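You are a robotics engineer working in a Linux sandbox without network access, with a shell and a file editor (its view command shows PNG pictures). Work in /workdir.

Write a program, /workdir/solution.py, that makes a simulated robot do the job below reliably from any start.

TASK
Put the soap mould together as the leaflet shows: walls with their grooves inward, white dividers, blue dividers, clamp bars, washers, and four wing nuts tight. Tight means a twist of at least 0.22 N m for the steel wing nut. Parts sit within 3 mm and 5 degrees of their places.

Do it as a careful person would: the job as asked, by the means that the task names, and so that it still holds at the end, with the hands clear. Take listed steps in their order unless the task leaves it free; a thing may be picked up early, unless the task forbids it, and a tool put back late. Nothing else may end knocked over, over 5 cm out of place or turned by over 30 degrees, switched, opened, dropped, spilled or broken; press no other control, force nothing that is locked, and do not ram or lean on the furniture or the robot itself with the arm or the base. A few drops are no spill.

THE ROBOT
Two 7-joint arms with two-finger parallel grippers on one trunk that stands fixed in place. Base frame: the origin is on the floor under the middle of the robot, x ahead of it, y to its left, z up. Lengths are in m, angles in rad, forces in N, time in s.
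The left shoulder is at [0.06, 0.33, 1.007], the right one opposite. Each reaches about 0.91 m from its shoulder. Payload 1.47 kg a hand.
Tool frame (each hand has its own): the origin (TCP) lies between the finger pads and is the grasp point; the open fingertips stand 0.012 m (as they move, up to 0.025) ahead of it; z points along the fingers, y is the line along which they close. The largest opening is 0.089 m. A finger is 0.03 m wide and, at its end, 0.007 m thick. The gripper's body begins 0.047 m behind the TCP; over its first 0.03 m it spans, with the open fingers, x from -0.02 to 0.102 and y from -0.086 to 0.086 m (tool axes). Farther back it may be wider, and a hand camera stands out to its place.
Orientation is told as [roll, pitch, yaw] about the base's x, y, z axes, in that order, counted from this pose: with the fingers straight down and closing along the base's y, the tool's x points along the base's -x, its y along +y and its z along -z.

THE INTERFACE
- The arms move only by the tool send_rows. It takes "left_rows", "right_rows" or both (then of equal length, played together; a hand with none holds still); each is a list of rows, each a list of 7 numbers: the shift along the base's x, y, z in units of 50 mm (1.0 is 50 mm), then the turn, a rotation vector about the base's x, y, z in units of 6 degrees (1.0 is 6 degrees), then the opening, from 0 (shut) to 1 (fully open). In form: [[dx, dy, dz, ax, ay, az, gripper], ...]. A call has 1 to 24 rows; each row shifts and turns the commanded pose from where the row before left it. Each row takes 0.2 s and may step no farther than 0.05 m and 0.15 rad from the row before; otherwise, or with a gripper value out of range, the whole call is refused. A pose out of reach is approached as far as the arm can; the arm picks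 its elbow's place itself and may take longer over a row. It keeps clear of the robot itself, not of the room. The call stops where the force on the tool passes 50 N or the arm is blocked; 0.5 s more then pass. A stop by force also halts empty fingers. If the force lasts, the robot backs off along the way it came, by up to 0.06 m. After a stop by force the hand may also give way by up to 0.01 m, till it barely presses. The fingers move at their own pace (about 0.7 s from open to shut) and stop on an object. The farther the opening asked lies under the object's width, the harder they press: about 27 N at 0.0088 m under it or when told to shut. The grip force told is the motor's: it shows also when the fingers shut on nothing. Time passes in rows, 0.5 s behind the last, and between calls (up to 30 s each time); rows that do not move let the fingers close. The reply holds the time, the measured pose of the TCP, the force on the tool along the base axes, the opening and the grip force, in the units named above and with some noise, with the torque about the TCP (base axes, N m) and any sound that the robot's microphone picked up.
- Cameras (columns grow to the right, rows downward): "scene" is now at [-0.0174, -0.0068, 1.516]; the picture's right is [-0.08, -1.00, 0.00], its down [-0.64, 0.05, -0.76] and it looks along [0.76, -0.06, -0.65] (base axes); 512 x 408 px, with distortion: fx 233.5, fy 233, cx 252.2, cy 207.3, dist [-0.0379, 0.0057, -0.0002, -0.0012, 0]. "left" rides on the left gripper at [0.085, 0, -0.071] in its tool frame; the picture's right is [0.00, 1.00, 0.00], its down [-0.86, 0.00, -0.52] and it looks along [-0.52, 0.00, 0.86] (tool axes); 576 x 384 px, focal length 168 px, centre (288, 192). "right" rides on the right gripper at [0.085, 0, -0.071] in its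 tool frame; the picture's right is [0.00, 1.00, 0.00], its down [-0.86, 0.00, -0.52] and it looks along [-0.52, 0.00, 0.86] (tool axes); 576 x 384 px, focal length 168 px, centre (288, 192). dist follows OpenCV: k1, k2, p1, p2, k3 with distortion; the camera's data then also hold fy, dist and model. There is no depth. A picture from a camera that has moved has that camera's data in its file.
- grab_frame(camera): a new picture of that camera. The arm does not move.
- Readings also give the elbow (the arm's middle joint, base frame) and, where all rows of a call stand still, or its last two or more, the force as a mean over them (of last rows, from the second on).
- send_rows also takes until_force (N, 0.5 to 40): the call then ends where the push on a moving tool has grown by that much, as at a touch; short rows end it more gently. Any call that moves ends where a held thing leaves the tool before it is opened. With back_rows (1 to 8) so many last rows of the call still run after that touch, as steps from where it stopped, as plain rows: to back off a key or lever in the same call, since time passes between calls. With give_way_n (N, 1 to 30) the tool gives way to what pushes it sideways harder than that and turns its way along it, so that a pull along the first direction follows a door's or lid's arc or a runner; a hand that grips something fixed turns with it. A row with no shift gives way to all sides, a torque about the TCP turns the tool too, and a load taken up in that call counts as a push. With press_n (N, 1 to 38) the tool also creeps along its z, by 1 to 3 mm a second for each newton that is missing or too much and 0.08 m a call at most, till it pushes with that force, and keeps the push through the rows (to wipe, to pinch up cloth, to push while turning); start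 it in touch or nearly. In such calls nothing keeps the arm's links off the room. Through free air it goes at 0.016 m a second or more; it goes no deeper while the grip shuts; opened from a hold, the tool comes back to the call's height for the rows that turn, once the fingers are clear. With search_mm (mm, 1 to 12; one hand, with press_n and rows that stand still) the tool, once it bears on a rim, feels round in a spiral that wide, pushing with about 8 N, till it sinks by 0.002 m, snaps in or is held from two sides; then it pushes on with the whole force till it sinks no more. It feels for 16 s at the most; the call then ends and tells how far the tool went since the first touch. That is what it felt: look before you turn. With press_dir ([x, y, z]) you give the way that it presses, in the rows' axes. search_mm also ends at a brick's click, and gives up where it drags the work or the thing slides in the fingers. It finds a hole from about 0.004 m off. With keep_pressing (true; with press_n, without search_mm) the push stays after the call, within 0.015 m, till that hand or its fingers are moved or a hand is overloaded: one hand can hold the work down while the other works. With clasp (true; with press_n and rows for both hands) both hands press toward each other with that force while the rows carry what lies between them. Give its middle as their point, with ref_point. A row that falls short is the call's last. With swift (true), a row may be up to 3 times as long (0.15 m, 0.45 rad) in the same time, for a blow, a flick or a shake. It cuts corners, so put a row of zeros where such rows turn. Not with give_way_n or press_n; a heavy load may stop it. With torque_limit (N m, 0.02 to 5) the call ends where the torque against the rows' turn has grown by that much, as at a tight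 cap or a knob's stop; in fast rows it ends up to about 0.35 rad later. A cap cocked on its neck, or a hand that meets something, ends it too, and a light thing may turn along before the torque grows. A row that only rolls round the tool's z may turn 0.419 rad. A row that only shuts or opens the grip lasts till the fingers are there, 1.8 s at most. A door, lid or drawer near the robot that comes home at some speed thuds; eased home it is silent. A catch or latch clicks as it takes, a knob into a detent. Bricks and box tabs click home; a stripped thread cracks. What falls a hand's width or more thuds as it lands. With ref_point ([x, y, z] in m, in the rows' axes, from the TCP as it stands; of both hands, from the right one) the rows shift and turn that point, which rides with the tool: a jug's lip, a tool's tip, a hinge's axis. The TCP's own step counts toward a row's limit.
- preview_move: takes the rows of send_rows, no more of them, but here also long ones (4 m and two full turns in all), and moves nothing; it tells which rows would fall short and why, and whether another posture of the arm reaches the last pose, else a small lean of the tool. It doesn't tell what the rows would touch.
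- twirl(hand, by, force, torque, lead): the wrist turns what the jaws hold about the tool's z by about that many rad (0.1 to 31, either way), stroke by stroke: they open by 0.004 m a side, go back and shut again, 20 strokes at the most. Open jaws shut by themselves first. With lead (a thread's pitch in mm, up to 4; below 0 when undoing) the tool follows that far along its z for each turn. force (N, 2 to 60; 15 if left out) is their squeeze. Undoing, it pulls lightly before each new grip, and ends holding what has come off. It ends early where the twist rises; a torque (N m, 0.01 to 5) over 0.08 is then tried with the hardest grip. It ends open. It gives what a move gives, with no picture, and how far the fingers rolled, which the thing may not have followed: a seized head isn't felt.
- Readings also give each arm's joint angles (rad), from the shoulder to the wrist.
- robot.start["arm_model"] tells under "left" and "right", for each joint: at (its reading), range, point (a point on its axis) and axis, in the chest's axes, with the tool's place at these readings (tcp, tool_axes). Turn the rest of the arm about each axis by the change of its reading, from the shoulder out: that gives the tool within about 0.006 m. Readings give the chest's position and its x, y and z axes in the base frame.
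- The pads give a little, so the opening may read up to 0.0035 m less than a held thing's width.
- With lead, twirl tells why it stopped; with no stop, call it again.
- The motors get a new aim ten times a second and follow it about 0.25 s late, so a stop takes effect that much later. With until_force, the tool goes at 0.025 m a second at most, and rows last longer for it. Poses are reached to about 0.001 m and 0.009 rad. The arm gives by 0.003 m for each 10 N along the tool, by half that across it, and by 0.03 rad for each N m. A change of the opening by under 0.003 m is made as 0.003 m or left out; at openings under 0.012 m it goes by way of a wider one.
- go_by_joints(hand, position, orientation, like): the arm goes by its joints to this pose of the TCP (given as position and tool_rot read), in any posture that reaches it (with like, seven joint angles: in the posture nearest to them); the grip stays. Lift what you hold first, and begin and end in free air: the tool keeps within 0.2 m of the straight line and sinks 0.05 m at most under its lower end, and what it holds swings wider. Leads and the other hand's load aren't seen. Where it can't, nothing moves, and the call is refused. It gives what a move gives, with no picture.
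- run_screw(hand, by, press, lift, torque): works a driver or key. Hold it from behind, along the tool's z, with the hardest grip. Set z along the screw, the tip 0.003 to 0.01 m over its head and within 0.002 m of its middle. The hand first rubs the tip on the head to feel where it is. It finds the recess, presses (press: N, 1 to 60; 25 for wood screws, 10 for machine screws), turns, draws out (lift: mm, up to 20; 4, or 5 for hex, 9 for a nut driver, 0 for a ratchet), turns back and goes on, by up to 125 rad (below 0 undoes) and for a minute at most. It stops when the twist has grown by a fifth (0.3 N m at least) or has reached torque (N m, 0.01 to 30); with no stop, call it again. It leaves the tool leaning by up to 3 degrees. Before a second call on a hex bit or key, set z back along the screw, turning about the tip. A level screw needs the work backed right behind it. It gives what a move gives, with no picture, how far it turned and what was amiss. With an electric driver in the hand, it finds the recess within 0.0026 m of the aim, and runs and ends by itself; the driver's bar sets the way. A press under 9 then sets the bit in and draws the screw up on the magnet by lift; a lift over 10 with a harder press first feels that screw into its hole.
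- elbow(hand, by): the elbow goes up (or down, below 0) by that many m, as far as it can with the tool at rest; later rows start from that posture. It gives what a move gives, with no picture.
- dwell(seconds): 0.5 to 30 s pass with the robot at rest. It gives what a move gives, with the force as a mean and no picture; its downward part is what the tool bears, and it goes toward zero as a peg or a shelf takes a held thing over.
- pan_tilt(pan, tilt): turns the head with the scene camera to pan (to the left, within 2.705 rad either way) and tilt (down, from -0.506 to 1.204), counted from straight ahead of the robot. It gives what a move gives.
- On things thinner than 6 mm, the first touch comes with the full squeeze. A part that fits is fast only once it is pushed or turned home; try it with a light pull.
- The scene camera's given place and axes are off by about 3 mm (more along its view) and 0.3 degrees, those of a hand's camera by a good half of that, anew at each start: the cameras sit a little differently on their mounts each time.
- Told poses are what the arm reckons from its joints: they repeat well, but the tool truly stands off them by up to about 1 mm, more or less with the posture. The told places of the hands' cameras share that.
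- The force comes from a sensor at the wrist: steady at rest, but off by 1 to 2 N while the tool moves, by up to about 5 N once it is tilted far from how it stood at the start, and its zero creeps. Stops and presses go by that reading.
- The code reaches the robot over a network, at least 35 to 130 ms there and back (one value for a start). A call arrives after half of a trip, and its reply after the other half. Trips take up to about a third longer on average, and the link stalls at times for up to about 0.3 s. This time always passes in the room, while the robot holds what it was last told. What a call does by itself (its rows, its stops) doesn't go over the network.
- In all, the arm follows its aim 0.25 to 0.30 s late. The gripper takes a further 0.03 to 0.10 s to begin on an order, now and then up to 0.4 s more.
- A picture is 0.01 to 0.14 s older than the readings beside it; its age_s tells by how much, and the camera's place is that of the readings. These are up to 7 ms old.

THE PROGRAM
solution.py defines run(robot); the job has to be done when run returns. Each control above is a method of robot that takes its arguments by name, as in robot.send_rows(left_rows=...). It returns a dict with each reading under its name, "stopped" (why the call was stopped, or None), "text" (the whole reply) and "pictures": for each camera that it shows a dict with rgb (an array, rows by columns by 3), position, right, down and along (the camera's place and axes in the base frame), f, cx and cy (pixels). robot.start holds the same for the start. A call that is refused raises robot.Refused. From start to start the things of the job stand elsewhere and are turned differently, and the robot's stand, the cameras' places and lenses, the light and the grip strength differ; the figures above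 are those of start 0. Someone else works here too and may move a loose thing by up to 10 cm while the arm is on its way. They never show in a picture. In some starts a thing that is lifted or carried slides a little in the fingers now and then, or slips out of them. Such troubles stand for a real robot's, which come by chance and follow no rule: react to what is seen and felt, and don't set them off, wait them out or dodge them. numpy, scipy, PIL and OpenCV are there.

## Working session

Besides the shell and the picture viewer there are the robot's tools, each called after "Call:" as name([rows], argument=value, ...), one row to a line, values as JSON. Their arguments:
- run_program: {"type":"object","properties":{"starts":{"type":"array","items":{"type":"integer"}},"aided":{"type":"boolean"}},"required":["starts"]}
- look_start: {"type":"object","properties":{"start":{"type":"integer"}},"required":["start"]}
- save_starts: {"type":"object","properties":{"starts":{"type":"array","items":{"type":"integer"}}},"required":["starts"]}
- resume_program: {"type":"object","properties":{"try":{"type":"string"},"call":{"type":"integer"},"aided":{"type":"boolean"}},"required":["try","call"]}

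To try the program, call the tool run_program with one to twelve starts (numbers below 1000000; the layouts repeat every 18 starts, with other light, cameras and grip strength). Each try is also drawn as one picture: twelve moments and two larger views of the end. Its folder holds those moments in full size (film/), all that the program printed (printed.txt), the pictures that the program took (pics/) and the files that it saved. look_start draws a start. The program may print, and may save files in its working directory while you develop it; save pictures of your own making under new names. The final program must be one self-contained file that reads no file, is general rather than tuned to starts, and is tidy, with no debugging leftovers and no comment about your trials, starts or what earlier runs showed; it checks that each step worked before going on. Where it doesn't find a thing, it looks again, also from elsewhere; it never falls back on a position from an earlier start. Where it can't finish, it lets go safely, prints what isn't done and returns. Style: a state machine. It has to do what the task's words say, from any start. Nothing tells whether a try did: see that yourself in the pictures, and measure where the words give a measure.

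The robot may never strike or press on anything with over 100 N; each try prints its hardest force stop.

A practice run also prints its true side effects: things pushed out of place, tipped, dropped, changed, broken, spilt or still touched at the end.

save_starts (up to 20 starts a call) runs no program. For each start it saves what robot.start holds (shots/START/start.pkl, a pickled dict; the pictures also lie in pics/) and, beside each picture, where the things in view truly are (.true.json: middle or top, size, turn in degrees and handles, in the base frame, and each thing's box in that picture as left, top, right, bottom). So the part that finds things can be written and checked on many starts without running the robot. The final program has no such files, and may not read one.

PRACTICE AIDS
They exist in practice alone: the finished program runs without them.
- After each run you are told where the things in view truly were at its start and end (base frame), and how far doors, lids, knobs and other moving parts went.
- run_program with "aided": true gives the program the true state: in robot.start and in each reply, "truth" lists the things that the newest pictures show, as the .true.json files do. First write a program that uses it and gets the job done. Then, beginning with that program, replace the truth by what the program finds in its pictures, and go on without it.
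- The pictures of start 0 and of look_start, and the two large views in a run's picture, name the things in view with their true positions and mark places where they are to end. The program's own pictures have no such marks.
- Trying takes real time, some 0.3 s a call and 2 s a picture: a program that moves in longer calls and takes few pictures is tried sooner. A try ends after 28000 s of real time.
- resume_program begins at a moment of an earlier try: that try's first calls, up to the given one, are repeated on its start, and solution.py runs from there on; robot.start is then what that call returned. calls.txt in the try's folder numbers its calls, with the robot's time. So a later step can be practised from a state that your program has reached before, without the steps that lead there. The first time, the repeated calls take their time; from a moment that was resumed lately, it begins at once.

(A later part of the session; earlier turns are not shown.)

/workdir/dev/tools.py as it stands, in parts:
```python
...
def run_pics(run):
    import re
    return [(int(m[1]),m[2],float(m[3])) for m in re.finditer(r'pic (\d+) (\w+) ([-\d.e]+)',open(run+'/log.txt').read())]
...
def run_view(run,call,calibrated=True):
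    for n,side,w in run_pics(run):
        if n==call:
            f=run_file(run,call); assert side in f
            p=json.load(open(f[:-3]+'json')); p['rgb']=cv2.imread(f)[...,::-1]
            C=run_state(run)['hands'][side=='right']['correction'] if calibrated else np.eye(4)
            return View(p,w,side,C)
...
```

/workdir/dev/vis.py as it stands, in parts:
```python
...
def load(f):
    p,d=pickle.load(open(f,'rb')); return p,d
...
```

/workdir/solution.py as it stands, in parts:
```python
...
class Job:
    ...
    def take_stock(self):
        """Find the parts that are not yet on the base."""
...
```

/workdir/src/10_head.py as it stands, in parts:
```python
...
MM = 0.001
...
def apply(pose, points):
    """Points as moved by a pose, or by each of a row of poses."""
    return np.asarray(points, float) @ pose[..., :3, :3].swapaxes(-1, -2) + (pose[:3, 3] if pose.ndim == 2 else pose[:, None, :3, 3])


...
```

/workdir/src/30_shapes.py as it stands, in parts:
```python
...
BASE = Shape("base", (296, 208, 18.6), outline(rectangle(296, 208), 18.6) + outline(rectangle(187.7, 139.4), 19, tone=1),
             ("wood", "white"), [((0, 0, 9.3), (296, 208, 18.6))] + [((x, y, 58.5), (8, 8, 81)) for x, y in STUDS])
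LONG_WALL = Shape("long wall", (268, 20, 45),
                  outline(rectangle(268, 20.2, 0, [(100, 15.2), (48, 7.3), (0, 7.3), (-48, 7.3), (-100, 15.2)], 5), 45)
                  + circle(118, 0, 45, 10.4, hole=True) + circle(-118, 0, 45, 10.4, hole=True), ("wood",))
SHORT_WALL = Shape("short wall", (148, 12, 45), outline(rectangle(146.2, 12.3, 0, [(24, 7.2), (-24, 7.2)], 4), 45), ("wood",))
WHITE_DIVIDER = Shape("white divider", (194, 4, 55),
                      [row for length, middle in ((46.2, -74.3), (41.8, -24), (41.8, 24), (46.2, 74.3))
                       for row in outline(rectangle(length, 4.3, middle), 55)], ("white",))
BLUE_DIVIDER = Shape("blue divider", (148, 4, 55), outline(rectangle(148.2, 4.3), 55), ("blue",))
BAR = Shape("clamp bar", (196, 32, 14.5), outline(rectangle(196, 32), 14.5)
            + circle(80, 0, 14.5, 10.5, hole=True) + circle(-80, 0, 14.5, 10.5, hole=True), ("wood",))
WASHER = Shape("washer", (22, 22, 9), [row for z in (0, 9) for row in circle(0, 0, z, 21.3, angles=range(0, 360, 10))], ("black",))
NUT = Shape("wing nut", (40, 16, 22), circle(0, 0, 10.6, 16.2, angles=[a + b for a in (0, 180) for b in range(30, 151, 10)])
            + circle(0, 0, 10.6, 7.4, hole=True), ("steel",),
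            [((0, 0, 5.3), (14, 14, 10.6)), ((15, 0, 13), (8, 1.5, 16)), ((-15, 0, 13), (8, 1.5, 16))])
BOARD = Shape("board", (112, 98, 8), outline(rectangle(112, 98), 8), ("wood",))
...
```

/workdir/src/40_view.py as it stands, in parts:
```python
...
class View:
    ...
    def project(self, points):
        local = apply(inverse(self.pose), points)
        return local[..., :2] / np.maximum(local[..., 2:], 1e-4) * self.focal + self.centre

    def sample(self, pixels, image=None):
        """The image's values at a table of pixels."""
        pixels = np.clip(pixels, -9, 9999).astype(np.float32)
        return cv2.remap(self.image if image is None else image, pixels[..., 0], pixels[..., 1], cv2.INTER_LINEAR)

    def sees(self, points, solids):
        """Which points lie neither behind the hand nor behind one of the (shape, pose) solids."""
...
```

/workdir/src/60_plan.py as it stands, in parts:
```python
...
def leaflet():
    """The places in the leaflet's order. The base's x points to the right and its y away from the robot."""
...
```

View /tmp/a.png

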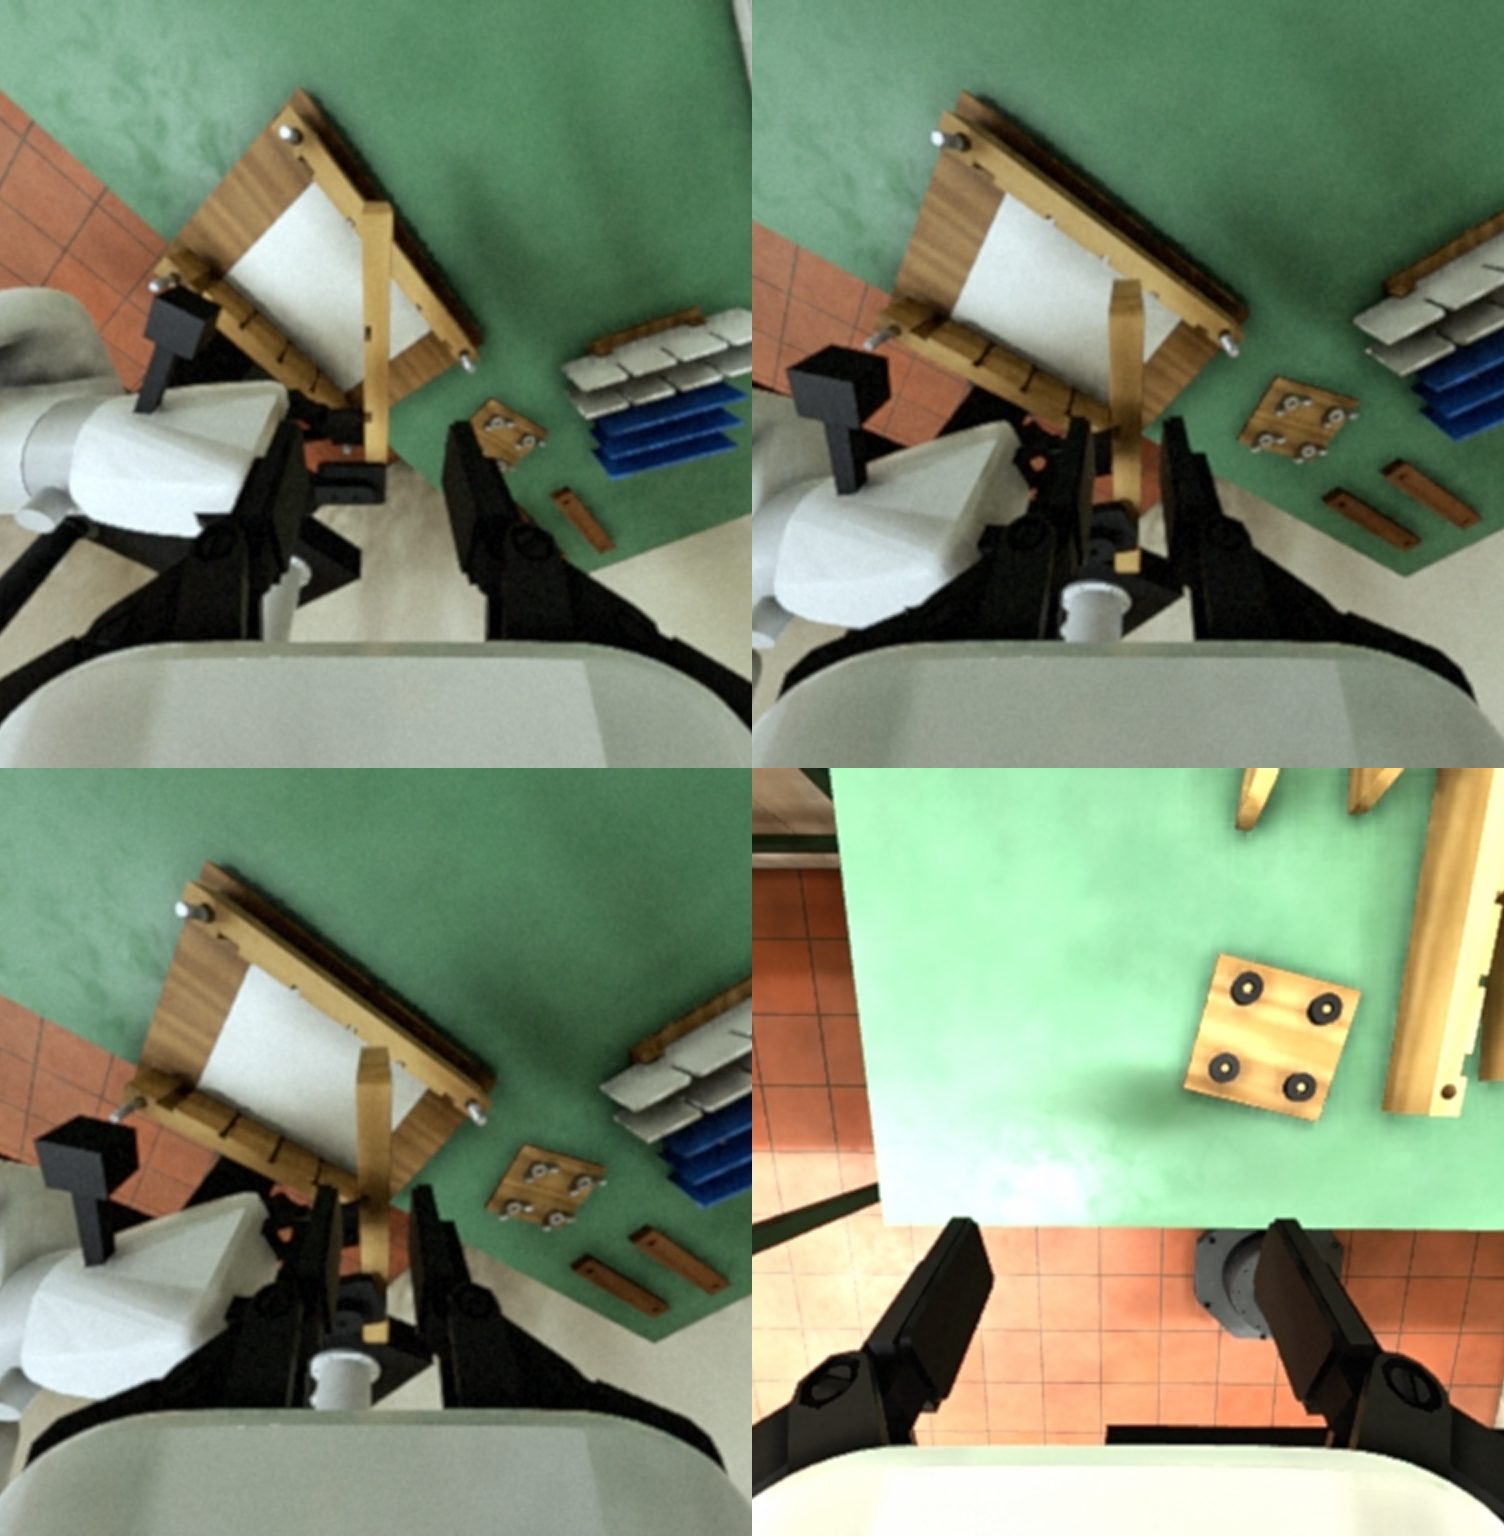

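```bash
cd /workdir && W=200 ./lg 026_start68 400 | grep -v 'hover\|  down\|mould (\|seated\|untwist\|tries\|ways' | sed -n '/DROP/,$p' | head -70
```

```text
[103 224s] DROP far long wall row 12 of 16 (629.1,26.7,902.0 -75.10)
[104 228s] TROUBLE dropped on purpose
[131 261s] survey (528.1,-11.5,740.0 -90.20) m=0.86 n=708
[144 306s] fallen long wall 1.39 (658.2,31.4,773.9 92.63) [-1.0, -0.04, -0.02]
[144 306s]    truth err [1.24, 0.44, 0.86] yaw 93.0 tilt 89 mine 91
[144 306s] rescue (680.7,32.4,774.2 92.63) [-1.0, -0.04, -0.02] grip <30.0,-13.9,22.5 r 0.0,127.3,127.28> 50 0.045 0.065
[147 331s]   reached <1.3,0.2,7.1 r 0.2,-0.1,-0.08>
[149 334s]   gripped 0.0448 <0.7,0.1,2.5 r 0.3,-0.1,-0.08> [-0.1, -0.1, 0.1]
[152 345s] pick long wall (546.9,-45.9,927.2 -130.32) right grip <-35.0,0.0,37.0 r 0.0,180.0,0.00> to (640.0,-470.0,740.0 105.00) 23.7 0.033
[154 349s]   seen <-2.0,0.2,0.0 r 0.0,0.0,-0.34>  m=0.60 n=155
[156 351s]   seen <0.3,0.1,0.0 r 0.0,0.0,0.05>  m=0.46 n=137
[156 351s] TROUBLE the long wall is not where it was
[161 368s]   set down None <0.3,-0.1,-2.1 r -0.2,-0.0,0.06> [0.3, 0.2, 4.6]
[190 403s] survey (528.0,-11.3,740.0 -90.17) m=0.87 n=725
[201 446s] fallen long wall 1.42 (661.1,33.1,774.1 92.63) [-1.0, -0.05, -0.01]
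[201 446s]    truth err [1.11, 2.14, 1.06] yaw 93.0 tilt 89 mine 90
[201 446s] rescue (683.6,34.2,774.2 92.63) [-1.0, -0.05, -0.01] grip <-23.9,-17.0,22.5 r 15.7,-119.3,-119.27> 52 0.045 0.065
[204 470s]   reached <-0.5,0.1,5.5 r 0.1,-0.1,0.02>
[206 472s]   gripped 0.0448 <-0.0,0.2,2.1 r 0.1,-0.1,0.02> [-0.2, 0.4, -0.4]
[207 475s]   stop: stopped in row 11 (left hand): the held thing left the tool; the commanded pose is now the measured one
[207 475s] TROUBLE the long wall did not come up
[235 509s] survey (528.0,-11.5,740.0 -90.24) m=0.88 n=715
[246 552s] fallen long wall 1.44 (662.1,32.3,773.2 93.64) [-1.0, -0.06, -0.02]
[246 552s]    truth err [1.14, 0.32, 0.22] yaw 94.0 tilt 89 mine 91
[246 552s] rescue (684.6,33.7,773.7 93.64) [-1.0, -0.06, -0.02] grip <30.0,-17.4,22.5 r 0.0,127.3,127.28> 57 0.045 0.065
[249 576s]   reached <-0.1,1.0,6.3 r -0.0,-0.2,-0.26>
[251 580s]   gripped 0.0448 <0.2,0.6,2.0 r 0.0,-0.2,-0.14> [0.1, 0.1, -0.5]
[254 591s] pick long wall (549.8,-46.8,927.3 -130.12) right grip <-35.0,0.0,37.0 r 0.0,180.0,0.00> to (640.0,-470.0,740.0 105.00) 23.7 0.033
[256 595s]   seen <-0.4,-0.4,0.0 r 0.0,0.0,-0.33>  m=0.62 n=155
[258 597s]   seen <0.3,-0.4,0.0 r 0.0,0.0,-0.04>  m=0.45 n=137
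[258 597s] TROUBLE the long wall is not where it was
[263 614s]   set down touch@13 <-0.2,-3.5,-1.4 r -0.1,-0.2,0.51> [0.0, 0.4, 0.6]
[290 646s] survey (528.2,-11.2,740.0 -90.25) m=0.90 n=723
[301 689s] fallen long wall 1.45 (663.9,32.0,773.4 93.81) [-1.0, -0.07, -0.01]
[301 689s]    truth err [0.94, 0.96, 0.45] yaw 94.0 tilt 89 mine 90
[301 689s] rescue (686.4,33.4,773.6 93.81) [-1.0, -0.07, -0.01] grip <30.0,-13.9,22.5 r 0.0,127.3,127.28> 50 0.045 0.065
[304 712s]   reached <0.8,-0.4,6.5 r -0.1,-0.1,0.02>
[306 715s]   gripped 0.0448 <0.6,0.3,2.2 r -0.0,-0.1,0.13> [-0.5, -0.4, -0.2]
[309 726s] pick long wall (547.8,-44.7,927.5 -130.04) right grip <-35.0,0.0,37.0 r 0.0,180.0,0.00> to (640.0,-470.0,740.0 105.00) 23.7 0.033
[311 730s]   seen <0.4,0.4,0.0 r 0.0,0.0,-0.54>  m=0.61 n=155
[313 732s]   seen <0.4,0.2,0.0 r 0.0,0.0,0.11>  m=0.48 n=139
[313 732s] TROUBLE the long wall is not where it was
[318 748s]   set down None <-1.9,-0.1,-0.7 r -0.2,-0.1,-0.00> [-1.6, -0.3, 3.9]
[345 781s] survey (528.1,-11.3,740.0 -90.24) m=0.87 n=707
[356 824s] fallen long wall 1.45 (665.1,30.5,773.5 93.76) [-1.0, -0.06, -0.02]
[356 824s]    truth err [1.09, 0.5, 0.48] yaw 94.0 tilt 89 mine 91
```

```bash
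cd /workdir && W=200 ./lg 026_start70 400 | grep -v 'hover\|  down\|mould (\|seated\|untwist\|tries\|ways' | sed -n '/DROP/,$p' | head -60
```

```text
[211 427s] DROP near white divider row 3 of 19 (720.9,-277.9,913.7 22.39)
[212 429s]    heard: thud
[212 429s] TROUBLE dropped on purpose
[237 459s]    seeds 7
[237 459s] survey (526.9,-2.0,740.0 -89.82) m=0.86 n=1833
[247 498s] fallen white divider 1.68 (717.6,-247.5,747.1 13.03) [-0.22, 0.96, -0.15]
[247 498s]    truth err [-1.42, 0.53, 1.09] yaw 13.0 tilt 99 mine 99
[247 498s] rescue (723.7,-274.0,751.2 13.03) [-0.22, 0.96, -0.15] grip <30.0,-20.2,27.5 r -90.0,0.0,0.00> 44 0.055 0.075
[250 519s]   reached <1.1,0.6,3.9 r -0.0,-0.1,0.10>
[252 522s]   gripped 0.0548 <0.5,-0.1,-1.2 r -0.1,0.0,0.17> [-0.7, 0.5, 0.1]
[257 535s] pick white divider (516.6,96.9,923.3 -49.89) left grip <-25.0,0.0,49.0 r 180.0,-0.0,0.00> to (480.0,450.0,740.0 90.00) 18.5 0.017
[259 539s]   seen <2.9,3.4,0.0 r 0.0,0.0,-1.17>  m=0.33 n=92
[259 539s] TROUBLE the white divider is not where it was
[262 546s]   stop: stopped in row 10 (right hand): the held thing left the tool; the commanded pose is now the measured one
[263 550s] TROUBLE the white divider slipped out of the fingers
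[290 584s] survey (528.5,-1.0,740.0 -89.85) m=0.83 n=1731
[300 624s] fallen white divider 0.28 (556.3,-12.9,866.4 -90.41) [-0.03, 0.32, -0.95]
[300 624s]    truth err [3.35, -9.91, 79.38] yaw 90.0 tilt 0 mine 161
[300 624s] TROUBLE one white divider is not to be seen
[327 665s] survey (526.9,-1.9,740.0 -89.83) m=0.83 n=1770
[337 704s] fallen white divider 0.32 (562.7,-9.0,804.3 -90.47) [0.24, -0.26, -0.94]
[337 704s]    truth err [9.69, -5.96, 17.35] yaw 90.0 tilt 0 mine 159
[337 704s] TROUBLE one white divider is not to be seen
[366 750s] survey (528.3,-0.8,740.0 -89.87) m=0.82 n=1687
[376 790s] fallen white divider 0.09 (772.1,-380.9,807.5 -0.56) [0.43, -0.28, 0.86]
[376 790s]    truth err [219.12, -377.93, 20.51] yaw 90.0 tilt 0 mine 31
[376 790s] TROUBLE one white divider is not to be seen
[403 831s] survey (527.1,-1.8,740.0 -89.82) m=0.81 n=1845
[413 869s] fallen white divider 0.01 (545.8,-208.3,780.1 -79.31) [0.04, 0.08, -1.0]
[413 869s]    truth err [-7.16, -205.27, -6.9] yaw 90.0 tilt 0 mine 175
[413 869s] TROUBLE one white divider is not to be seen
[442 915s] survey (528.6,-0.7,740.0 -89.86) m=0.83 n=1727
[452 955s] fallen white divider 0.08 (641.1,-6.7,825.6 77.08) [0.01, 0.2, -0.98]
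[452 955s]    truth err [88.07, -3.69, 38.63] yaw 90.0 tilt 0 mine 168
[452 955s] TROUBLE one white divider is not to be seen
[479 997s] survey (527.0,-2.0,740.0 -89.85) m=0.84 n=1777
[489 1039s] fallen white divider 0.06 (586.8,-475.2,785.5 89.87) [-0.36, 0.0, 0.93]
[489 1039s]    truth err [33.84, -472.16, -1.51] yaw 90.0 tilt 0 mine 21
[489 1039s] TROUBLE one white divider is not to be seen
```

Call:
save_starts(starts=[100,101,102,103,104,105,106,107,108,109,110,111,112,113,114,115,116,117,118,119])

```text
shots/100: start.pkl, pics/000_scene.true.json, pics/000_right.true.json, pics/000_left.true.json
shots/101: start.pkl, pics/000_scene.true.json, pics/000_right.true.json, pics/000_left.true.json
shots/102: start.pkl, pics/000_scene.true.json, pics/000_right.true.json, pics/000_left.true.json
shots/103: start.pkl, pics/000_scene.true.json, pics/000_right.true.json, pics/000_left.true.json
shots/104: start.pkl, pics/000_scene.true.json, pics/000_right.true.json, pics/000_left.true.json
shots/105: start.pkl, pics/000_scene.true.json, pics/000_right.true.json, pics/000_left.true.json
shots/106: start.pkl, pics/000_scene.true.json, pics/000_right.true.json, pics/000_left.true.json
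shots/107: start.pkl, pics/000_scene.true.json, pics/000_right.true.json, pics/000_left.true.json
shots/108: start.pkl, pics/000_scene.true.json, pics/000_right.true.json, pics/000_left.true.json
shots/109: start.pkl, pics/000_scene.true.json, pics/000_right.true.json, pics/000_left.true.json
shots/110: start.pkl, pics/000_scene.true.json, pics/000_right.true.json, pics/000_left.true.json
shots/111: start.pkl, pics/000_scene.true.json, pics/000_right.true.json, pics/000_left.true.json
shots/112: start.pkl, pics/000_scene.true.json, pics/000_right.true.json, pics/000_left.true.json
shots/113: start.pkl, pics/000_scene.true.json, pics/000_right.true.json, pics/000_left.true.json
shots/114: start.pkl, pics/000_scene.true.json, pics/000_right.true.json, pics/000_left.true.json
shots/115: start.pkl, pics/000_scene.true.json, pics/000_right.true.json, pics/000_left.true.json
shots/116: start.pkl, pics/000_scene.true.json, pics/000_right.true.json, pics/000_left.true.json
shots/117: start.pkl, pics/000_scene.true.json, pics/000_right.true.json, pics/000_left.true.json
shots/118: start.pkl, pics/000_scene.true.json, pics/000_right.true.json, pics/000_left.true.json
shots/119: start.pkl, pics/000_scene.true.json, pics/000_right.true.json, pics/000_left.true.json
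```

Call:
save_starts(starts=[120,121,122,123,124,125,126,127,128,129,130,131,132,133,134,135,136,137,138,139])

```text
shots/120: start.pkl, pics/000_scene.true.json, pics/000_right.true.json, pics/000_left.true.json
shots/121: start.pkl, pics/000_scene.true.json, pics/000_right.true.json, pics/000_left.true.json
shots/122: start.pkl, pics/000_scene.true.json, pics/000_right.true.json, pics/000_left.true.json
shots/123: start.pkl, pics/000_scene.true.json, pics/000_right.true.json, pics/000_left.true.json
shots/124: start.pkl, pics/000_scene.true.json, pics/000_right.true.json, pics/000_left.true.json
shots/125: start.pkl, pics/000_scene.true.json, pics/000_right.true.json, pics/000_left.true.json
shots/126: start.pkl, pics/000_scene.true.json, pics/000_right.true.json, pics/000_left.true.json
shots/127: start.pkl, pics/000_scene.true.json, pics/000_right.true.json, pics/000_left.true.json
shots/128: start.pkl, pics/000_scene.true.json, pics/000_right.true.json, pics/000_left.true.json
shots/129: start.pkl, pics/000_scene.true.json, pics/000_right.true.json, pics/000_left.true.json
shots/130: start.pkl, pics/000_scene.true.json, pics/000_right.true.json, pics/000_left.true.json
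shots/131: start.pkl, pics/000_scene.true.json, pics/000_right.true.json, pics/000_left.true.json
shots/132: start.pkl, pics/000_scene.true.json, pics/000_right.true.json, pics/000_left.true.json
shots/133: start.pkl, pics/000_scene.true.json, pics/000_right.true.json, pics/000_left.true.json
shots/134: start.pkl, pics/000_scene.true.json, pics/000_right.true.json, pics/000_left.true.json
shots/135: start.pkl, pics/000_scene.true.json, pics/000_right.true.json, pics/000_left.true.json
shots/136: start.pkl, pics/000_scene.true.json, pics/000_right.true.json, pics/000_left.true.json
shots/137: start.pkl, pics/000_scene.true.json, pics/000_right.true.json, pics/000_left.true.json
shots/138: start.pkl, pics/000_scene.true.json, pics/000_right.true.json, pics/000_left.true.json
shots/139: start.pkl, pics/000_scene.true.json, pics/000_right.true.json, pics/000_left.true.json
```

Call:
save_starts(starts=[140,141,142,143,144,145,146,147,148,149,150,151,152,153,154,155,156,157,158,159])

```text
shots/140: start.pkl, pics/000_scene.true.json, pics/000_right.true.json, pics/000_left.true.json
shots/141: start.pkl, pics/000_scene.true.json, pics/000_right.true.json, pics/000_left.true.json
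shots/142: start.pkl, pics/000_scene.true.json, pics/000_right.true.json, pics/000_left.true.json
shots/143: start.pkl, pics/000_scene.true.json, pics/000_right.true.json, pics/000_left.true.json
shots/144: start.pkl, pics/000_scene.true.json, pics/000_right.true.json, pics/000_left.true.json
shots/145: start.pkl, pics/000_scene.true.json, pics/000_right.true.json, pics/000_left.true.json
shots/146: start.pkl, pics/000_scene.true.json, pics/000_right.true.json, pics/000_left.true.json
shots/147: start.pkl, pics/000_scene.true.json, pics/000_right.true.json, pics/000_left.true.json
shots/148: start.pkl, pics/000_scene.true.json, pics/000_right.true.json, pics/000_left.true.json
shots/149: start.pkl, pics/000_scene.true.json, pics/000_right.true.json, pics/000_left.true.json
shots/150: start.pkl, pics/000_scene.true.json, pics/000_right.true.json, pics/000_left.true.json
shots/151: start.pkl, pics/000_scene.true.json, pics/000_right.true.json, pics/000_left.true.json
shots/152: start.pkl, pics/000_scene.true.json, pics/000_right.true.json, pics/000_left.true.json
shots/153: start.pkl, pics/000_scene.true.json, pics/000_right.true.json, pics/000_left.true.json
shots/154: start.pkl, pics/000_scene.true.json, pics/000_right.true.json, pics/000_left.true.json
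shots/155: start.pkl, pics/000_scene.true.json, pics/000_right.true.json, pics/000_left.true.json
shots/156: start.pkl, pics/000_scene.true.json, pics/000_right.true.json, pics/000_left.true.json
shots/157: start.pkl, pics/000_scene.true.json, pics/000_right.true.json, pics/000_left.true.json
shots/158: start.pkl, pics/000_scene.true.json, pics/000_right.true.json, pics/000_left.true.json
shots/159: start.pkl, pics/000_scene.true.json, pics/000_right.true.json, pics/000_left.true.json
```

```bash
cd /workdir && cat > /tmp/light.py <<'EOF'
import glob,cv2,numpy as np,sys
rows=[]
fs=sorted(glob.glob('shots/*/pics/000_[lr]*.png'))+sorted(glob.glob('runs/02[06]*/pics/000_[lr]*.png'))+sorted(glob.glob('runs/01[89]*/pics/000_[lr]*.png'))
for f in fs:
    im=cv2.imread(f)[...,::-1].astype(float)
    body=np.median(im[345:380,230:350].reshape(-1,3),axis=0)
    g=im[:200].reshape(-1,3); m=(g[:,1]>g[:,0]*1.05)&(g[:,1]>g[:,2]*0.95)
    rows.append((f.split('/')[1]+f[-9:-4].replace('_',' '),body,np.median(g[m],axis=0) if m.any() else np.zeros(3),(im.max(axis=2)>=254).mean()))
rows.sort(key=lambda r:r[2][1])
print(len(rows))
for r in rows[:10]+rows[-14:]: print(r[0],r[1],r[2],round(r[3],2))
print('cast');rows.sort(key=lambda r:r[1][0]/r[1][2])
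for r in rows[:5]+rows[-5:]: print(r[0],r[1],r[2],round(r[3],2))
print('cast2');rows.sort(key=lambda r:r[1][0]/r[1][1])
for r in rows[:5]+rows[-5:]: print(r[0],r[1],r[2],round(r[3],2))
print(np.percentile([r[2][1] for r in rows],[5,25,50,75,95]))
EOF
python /tmp/light.py
```

```text
208
17right [149. 140. 122.] [55. 79. 47.] 0.0
128right [177. 178. 167.] [62. 80. 66.] 0.0
4 left [139.  145.  134.5] [52. 82. 57.] 0.0
4right [150. 153. 142.] [54. 85. 55.] 0.0
154right [155. 143. 123.] [62. 86. 51.] 0.0
018_start44right [143. 132. 110.] [61. 87. 49.] 0.0
120right [154. 145. 124.] [60. 88. 52.] 0.0
018_start44 left [158. 134. 103.] [66. 88. 48.] 0.0
106right [179. 176. 161.] [60. 89. 59.] 0.0
145right [159. 154. 136.] [60. 90. 56.] 0.0
110 left [172. 160. 140.] [ 93. 135.  87.] 0.0
119 left [171. 172. 161.] [ 86. 135.  94.] 0.01
018_start45 left [195. 177. 141.] [ 96. 135.  79.] 0.07
12 left [181. 172. 153.] [ 93. 137.  89.] 0.01
020_start61 left [182. 170. 144.] [ 95. 138.  85.] 0.0
157 left [174. 169. 155.] [ 90. 139.  96.] 0.0
136 left [186. 164. 132.] [103. 140.  83.] 0.0
5 left [175. 161. 142.] [ 97. 141.  93.] 0.0
122right [222. 211. 190.] [102. 142.  94.] 0.05
124 left [207. 188. 162.] [103. 143.  90.] 0.03
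112 left [189. 179. 166.] [101. 149. 105.] 0.02
020_start54 left [197. 185. 159.] [110. 159. 102.] 0.03
152 left [202. 189. 171.] [110. 161. 110.] 0.08
026_start69 left [247. 237. 218.] [133. 197. 139.] 0.25
cast
026_start67right [164. 170. 160.] [ 68. 106.  71.] 0.0
4 left [139.  145.  134.5] [52. 82. 57.] 0.0
13right [176. 174. 167.] [ 81. 123.  87.] 0.0
4right [150. 153. 142.] [54. 85. 55.] 0.0
026_start69right [182. 180. 172.] [ 77. 116.  81.] 0.0
020_start55 left [193. 166. 133.] [ 90. 118.  68.] 0.04
108 left [143. 123.  97.] [72. 97. 56.] 0.0
101 left [164. 139. 111.] [ 89. 119.  69.] 0.0
8 left [144. 124.  94.] [72. 99. 54.] 0.0
018_start44 left [158. 134. 103.] [66. 88. 48.] 0.0
cast2
4 left [139.  145.  134.5] [52. 82. 57.] 0.0
026_start67right [164. 170. 160.] [ 68. 106.  71.] 0.0
14right [164. 168. 150.] [ 64. 101.  63.] 0.0
4right [150. 153. 142.] [54. 85. 55.] 0.0
3 left [154. 157. 144.] [62. 98. 67.] 0.0
108 left [143. 123.  97.] [72. 97. 56.] 0.0
020_start55 left [193. 166. 133.] [ 90. 118.  68.] 0.04
9 left [152. 130. 107.] [ 75. 103.  62.] 0.0
018_start44 left [158. 134. 103.] [66. 88. 48.] 0.0
101 left [164. 139. 111.] [ 89. 119.  69.] 0.0
[ 91.   101.   111.   119.25 136.3 ]
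```

```bash
cd /workdir && cat > /tmp/col.py <<'EOF'
exec(open('dev/tools.py').read())
SS={s.name:s for s in (BASE, LONG_WALL, SHORT_WALL, WHITE_DIVIDER, BLUE_DIVIDER, BAR, WASHER, NUT, BOARD)}
out=[]
for run in sorted(glob.glob('runs/01[89]_*')+glob.glob('runs/02[06]_*')):
    S=pickle.load(open(run+'/states.pkl','rb'))
    st=None
    for k in sorted(S):
        s=pickle.loads(S[k])
        if s['loose']: st=s;break
    if not st: continue
    solids=[(SS[p['shape'][1]],p['pose']) for p in st['loose']]+[(BASE,st['rest']['base'])]
    views=[run_view(run,n) for n,_,_ in run_pics(run)[:12]]
    for side in ('left','right'):
        im0=cv2.imread(f'{run}/pics/000_{side}.png')[...,::-1].astype(float)
        body0=np.median(im0[345:380,230:350].reshape(-1,3),axis=0)
        V=[v for v in views if v.side==side]
        body=np.median([np.median(v.image[345:380,230:350].reshape(-1,3),axis=0) for v in V],axis=0)
        d={}
        for v in V:
            for shape,pose in solids:
                P=apply(pose,shape.points-2*MM*shape.outward); seen=v.sees(P,solids)
                if seen.sum()<5: continue
                c=v.sample(v.project(P[seen])[None])[0]
                for t in np.unique(shape.tones[seen]):
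                    d.setdefault(shape.name+str(t),[]).append(c[shape.tones[seen]==t])
        out.append((run[5:]+side[0],body0,body,{k:np.vstack(v) for k,v in d.items()}))
pickle.dump(out,open('/tmp/col.pkl','wb'))
EOF
python /tmp/col.py; cat > /tmp/col2.py <<'EOF'
import pickle,numpy as np
np.set_printoptions(precision=2,suppress=True,linewidth=180)
out=pickle.load(open('/tmp/col.pkl','rb'))
print(len(out))
for mode in (0,1,2):
    print('mode',mode)
    for k in sorted(out[0][3].keys()|out[1][3].keys()):
        M=np.array([(np.median(o[3][k],axis=0)+4)/(1 if not mode else o[mode]/o[mode][1]) for o in out if k in o[3] and len(o[3][k])>60])
        print(f'{k:16}',len(M),'G',np.percentile(M[:,1],[0,50,100]),'R/G',np.percentile(M[:,0]/M[:,1],[0,5,50,95,100]),'R/B',np.percentile(M[:,0]/M[:,2],[0,5,50,95,100]))
for o in out:
    if '69l' in o[0]:
        for k,v in o[3].items(): print(k,np.percentile(v,[10,50,90],axis=0).round().tolist())
EOF
python /tmp/col2.py
```

```text
52
mode 0
base0            52 G [ 92.76 108.68 162.29] R/G [1.24 1.3  1.36 1.45 1.48] R/B [2.06 2.1  2.42 2.74 2.98]
base1            52 G [187.78 221.59 256.7 ] R/G [0.97 1.01 1.05 1.1  1.11] R/B [1.02 1.07 1.16 1.26 1.29]
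blue divider0    26 G [ 86.05 104.87 123.37] R/G [0.51 0.53 0.57 0.59 0.61] R/B [0.32 0.33 0.37 0.4  0.43]
board0           52 G [ 95.44 119.49 198.62] R/G [1.18 1.18 1.25 1.33 1.38] R/B [1.87 1.9  2.12 2.41 2.62]
clamp bar0       52 G [ 61.66  81.43 109.3 ] R/G [1.3  1.34 1.45 1.6  1.64] R/B [1.8  1.89 2.33 3.   3.19]
long wall0       52 G [139.98 174.75 252.8 ] R/G [1.01 1.14 1.21 1.27 1.3 ] R/B [1.58 1.74 1.95 2.19 2.34]
short wall0      52 G [ 66.91 181.16 252.38] R/G [1.02 1.13 1.19 1.25 1.46] R/B [1.59 1.74 1.94 2.19 3.87]
washer0          52 G [ 44.58  72.81 107.26] R/G [1.   1.02 1.12 1.24 1.31] R/B [1.06 1.16 1.37 1.72 1.83]
white divider0   47 G [116.87 228.05 257.87] R/G [0.95 0.99 1.01 1.06 1.07] R/B [0.98 1.02 1.08 1.17 1.29]
wing nut0        52 G [108.87 139.57 215.26] R/G [1.01 1.02 1.07 1.14 1.17] R/B [1.04 1.11 1.26 1.46 1.56]
mode 1
base0            52 G [ 92.76 108.68 162.29] R/G [1.21 1.23 1.28 1.3  1.31] R/B [1.8  1.88 1.95 2.04 2.11]
base1            52 G [187.78 221.59 256.7 ] R/G [0.93 0.95 0.98 1.01 1.02] R/B [0.82 0.86 0.94 1.   1.02]
blue divider0    26 G [ 86.05 104.87 123.37] R/G [0.52 0.52 0.54 0.56 0.56] R/B [0.3  0.3  0.31 0.34 0.34]
board0           52 G [ 95.44 119.49 198.62] R/G [1.12 1.14 1.17 1.22 1.23] R/B [1.6  1.64 1.74 1.84 1.89]
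clamp bar0       52 G [ 61.66  81.43 109.3 ] R/G [1.29 1.3  1.35 1.41 1.42] R/B [1.64 1.68 1.92 2.16 2.26]
long wall0       52 G [139.98 174.75 252.8 ] R/G [0.97 1.1  1.13 1.16 1.19] R/B [1.4  1.52 1.59 1.69 1.7 ]
short wall0      52 G [ 66.91 181.16 252.38] R/G [0.98 1.06 1.11 1.17 1.41] R/B [1.4  1.45 1.57 1.78 3.54]
washer0          52 G [ 44.58  72.81 107.26] R/G [0.98 1.   1.05 1.11 1.16] R/B [0.97 1.01 1.12 1.32 1.36]
white divider0   47 G [116.87 228.05 257.87] R/G [0.9  0.91 0.95 0.98 0.99] R/B [0.8  0.82 0.89 0.95 0.97]
wing nut0        52 G [108.87 139.57 215.26] R/G [0.97 0.98 1.   1.04 1.05] R/B [0.89 0.94 1.05 1.12 1.14]
mode 2
base0            52 G [ 92.76 108.68 162.29] R/G [1.26 1.27 1.3  1.32 1.35] R/B [1.82 1.83 1.92 2.04 2.12]
base1            52 G [187.78 221.59 256.7 ] R/G [0.97 0.98 1.   1.02 1.03] R/B [0.87 0.88 0.93 0.98 1.03]
blue divider0    26 G [ 86.05 104.87 123.37] R/G [0.52 0.53 0.54 0.56 0.56] R/B [0.28 0.28 0.3  0.32 0.33]
board0           52 G [ 95.44 119.49 198.62] R/G [1.16 1.16 1.2  1.24 1.25] R/B [1.58 1.58 1.73 1.83 1.84]
clamp bar0       52 G [ 61.66  81.43 109.3 ] R/G [1.3  1.31 1.38 1.45 1.47] R/B [1.6  1.62 1.89 2.19 2.27]
long wall0       52 G [139.98 174.75 252.8 ] R/G [1.01 1.12 1.15 1.18 1.2 ] R/B [1.43 1.48 1.58 1.66 1.72]
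short wall0      52 G [ 66.91 181.16 252.38] R/G [1.01 1.09 1.13 1.18 1.42] R/B [1.44 1.46 1.55 1.71 3.44]
washer0          52 G [ 44.58  72.81 107.26] R/G [0.99 1.01 1.07 1.15 1.2 ] R/B [0.95 0.98 1.09 1.32 1.39]
white divider0   47 G [116.87 228.05 257.87] R/G [0.92 0.95 0.97 0.99 0.99] R/B [0.81 0.83 0.87 0.92 0.93]
wing nut0        52 G [108.87 139.57 215.26] R/G [0.97 0.99 1.03 1.05 1.06] R/B [0.84 0.9  1.05 1.11 1.18]
long wall0 [[239.0, 193.0, 118.0], [252.0, 249.0, 158.0], [255.0, 254.0, 183.0]]
clamp bar0 [[133.0, 90.0, 54.0], [154.0, 105.0, 64.0], [176.0, 123.0, 76.0]]
board0 [[184.0, 149.0, 88.0], [231.0, 195.0, 121.0], [250.0, 239.0, 166.0]]
washer0 [[62.0, 55.0, 42.0], [97.0, 89.0, 77.0], [154.0, 151.0, 145.0]]
base0 [[174.0, 129.0, 74.0], [211.0, 158.0, 93.0], [246.0, 190.0, 115.0]]
short wall0 [[249.0, 208.0, 125.0], [253.0, 248.0, 157.0], [255.0, 254.0, 181.0]]
base1 [[250.0, 244.0, 229.0], [254.0, 253.0, 243.0], [255.0, 255.0, 251.0]]
white divider0 [[249.0, 249.0, 249.0], [253.0, 253.0, 252.0], [254.0, 255.0, 254.0]]
wing nut0 [[189.0, 183.0, 156.0], [213.0, 206.0, 181.0], [229.0, 222.0, 197.0]]
```

```bash
cd /workdir && cat > /tmp/surv.py <<'EOF'
exec(open('dev/tools.py').read())
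def note(*a): pass
import multiprocessing as mp
def one(run):
    S=pickle.load(open(run+'/states.pkl','rb'))
    st=next((s for k in sorted(S) for s in [pickle.loads(S[k])] if s['loose']),None)
    if not st: return run+' none'
    J=object.__new__(Job); J.places=leaflet(); J.loose=[]; J.base=st['rest']['base']; J.target=J.part=J.way=None; J.setbacks=0
    J.views=[run_view(run,n) for n,_,_ in run_pics(run)[:12]]
    class H: pass
    J.hands=[H(),H()]; J.hands[0].side='left'; J.hands[1].side='right'
    rec={}
    f0=globals()['find']
    def spy(views,shape,guesses,count,solids):
        r=f0(views,shape,guesses,count+1,solids); rec[shape.name]=([round(f.merit,2) for f in r],count); return r[:count]
    globals()['find']=spy
    J.take_stock()
    globals()['find']=f0
    return run[5:]+' '+' '.join(f"{k[:6]}:{min(v[:c]) if len(v)>=c else str(v)+'!!'}"+(f"(+{v[c]})" if len(v)>c else '') for k,(v,c) in rec.items())
runs=sorted(glob.glob('runs/01[89]_*')+glob.glob('runs/02[06]_*')) if len(sys.argv)<2 else [glob.glob('runs/'+a+'*')[0] for a in sys.argv[1:]]
cv2.setNumThreads(1)
with mp.Pool(2) as p:
    for r in p.imap(one,runs): print(r,flush=True)
EOF
OMP_NUM_THREADS=1 python /tmp/surv.py | tee /tmp/surv0.txt
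```

```text
018_start44 long w:0.94 clamp :0.92 short :0.91 board:0.68 white :0.73(+0.52) blue d:0.8 washer:0.98 wing n:0.51
018_start45 long w:0.86 clamp :0.83 short :0.92 board:0.55 white :0.83 blue d:0.86 washer:0.81 wing n:0.56
018_start46 long w:0.92 clamp :0.9 short :0.95 board:0.66 white :0.8(+0.56) blue d:0.89 washer:0.91 wing n:0.8
018_start47 long w:0.84 clamp :0.88 short :0.86 board:0.65 white :0.78 blue d:0.9 washer:0.9 wing n:0.7
019_start48 long w:0.89 clamp :0.95 short :0.86 board:0.69 white :0.85(+0.54) blue d:0.92(+0.52) washer:0.9 wing n:0.78
019_start49 long w:0.9 clamp :0.95 short :0.84 board:0.67 white :0.88 blue d:0.94(+0.62) washer:0.81 wing n:0.92
019_start50 long w:0.94 clamp :0.91 short :0.91 board:0.68 white :0.85(+0.5) blue d:0.84(+0.55) washer:0.91 wing n:0.75
019_start51 long w:0.9 clamp :0.95 short :0.84 board:0.64 white :0.89 blue d:0.88(+0.65) washer:0.91 wing n:0.87
019_start52 long w:0.75 clamp :0.76 short :0.8 board:0.66 white :0.89 blue d:0.87(+0.51) washer:0.82 wing n:0.67
019_start53 long w:0.92 clamp :0.9 short :0.92 board:0.67 white :0.79 blue d:0.88 washer:0.99 wing n:0.62
020_start54 long w:0.84 clamp :0.92 short :0.81 board:0.67 white :0.86(+0.55) blue d:0.9(+0.64) washer:0.81 wing n:0.84
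020_start55 long w:0.86 clamp :0.93 short :0.85 board:0.7 white :0.89 blue d:0.81(+0.59) washer:0.84 wing n:[np.float64(0.65), np.float64(0.62)]!!
020_start56 long w:0.9 clamp :0.97 short :0.89 board:0.71 white :0.84(+0.62) blue d:0.83(+0.61) washer:0.98 wing n:0.78
020_start57 long w:0.94 clamp :0.97 short :0.92 board:0.71 white :0.84(+0.53) blue d:0.94(+0.51) washer:0.95 wing n:0.85
020_start58 long w:0.83 clamp :0.89 short :0.83 board:0.59 white :0.86 blue d:0.94 washer:0.87 wing n:0.85
020_start59 long w:0.88 clamp :0.91 short :0.89 board:0.68 white :0.84(+0.6) blue d:0.81(+0.62) washer:0.77 wing n:0.74
020_start60 long w:0.85 clamp :0.9 short :0.84 board:0.7 white :0.85 blue d:0.86(+0.61) washer:0.89 wing n:0.81
020_start61 long w:0.94 clamp :0.98 short :0.95 board:0.65 white :0.88 blue d:0.92 washer:0.91 wing n:0.74
020_start62 long w:0.86 clamp :0.9 short :0.86 board:0.69 white :0.88 blue d:0.93 washer:0.87 wing n:0.9
020_start63 long w:0.87 clamp :0.89 short :0.87 board:0.65 white :0.87(+0.53) blue d:0.92(+0.57) washer:0.87 wing n:0.84
020_start64 long w:0.82 clamp :0.85 short :0.84 board:0.61 white :0.84 blue d:0.87(+0.57) washer:0.92 wing n:0.77
020_start65 long w:0.83 clamp :0.89 short :0.85 board:0.67 white :0.82 blue d:0.91 washer:0.82 wing n:0.82
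026_start67 long w:0.82 clamp :0.84 short :0.85 board:0.65 white :0.87 blue d:0.93(+0.62) washer:0.84 wing n:0.89
026_start68 long w:0.83 clamp :0.92 short :0.85 board:0.65 white :0.89 blue d:0.9 washer:0.85 wing n:0.93
026_start69 long w:[np.float64(0.54)]!! clamp :0.84 short :[np.float64(0.62)]!! board:0.59 white :0.84 blue d:0.85(+0.61) washer:0.84 wing n:0.84
026_start70 long w:0.81 clamp :0.8 short :0.89 board:0.62 white :0.79 blue d:0.88(+0.52) washer:0.87 wing n:0.82
```

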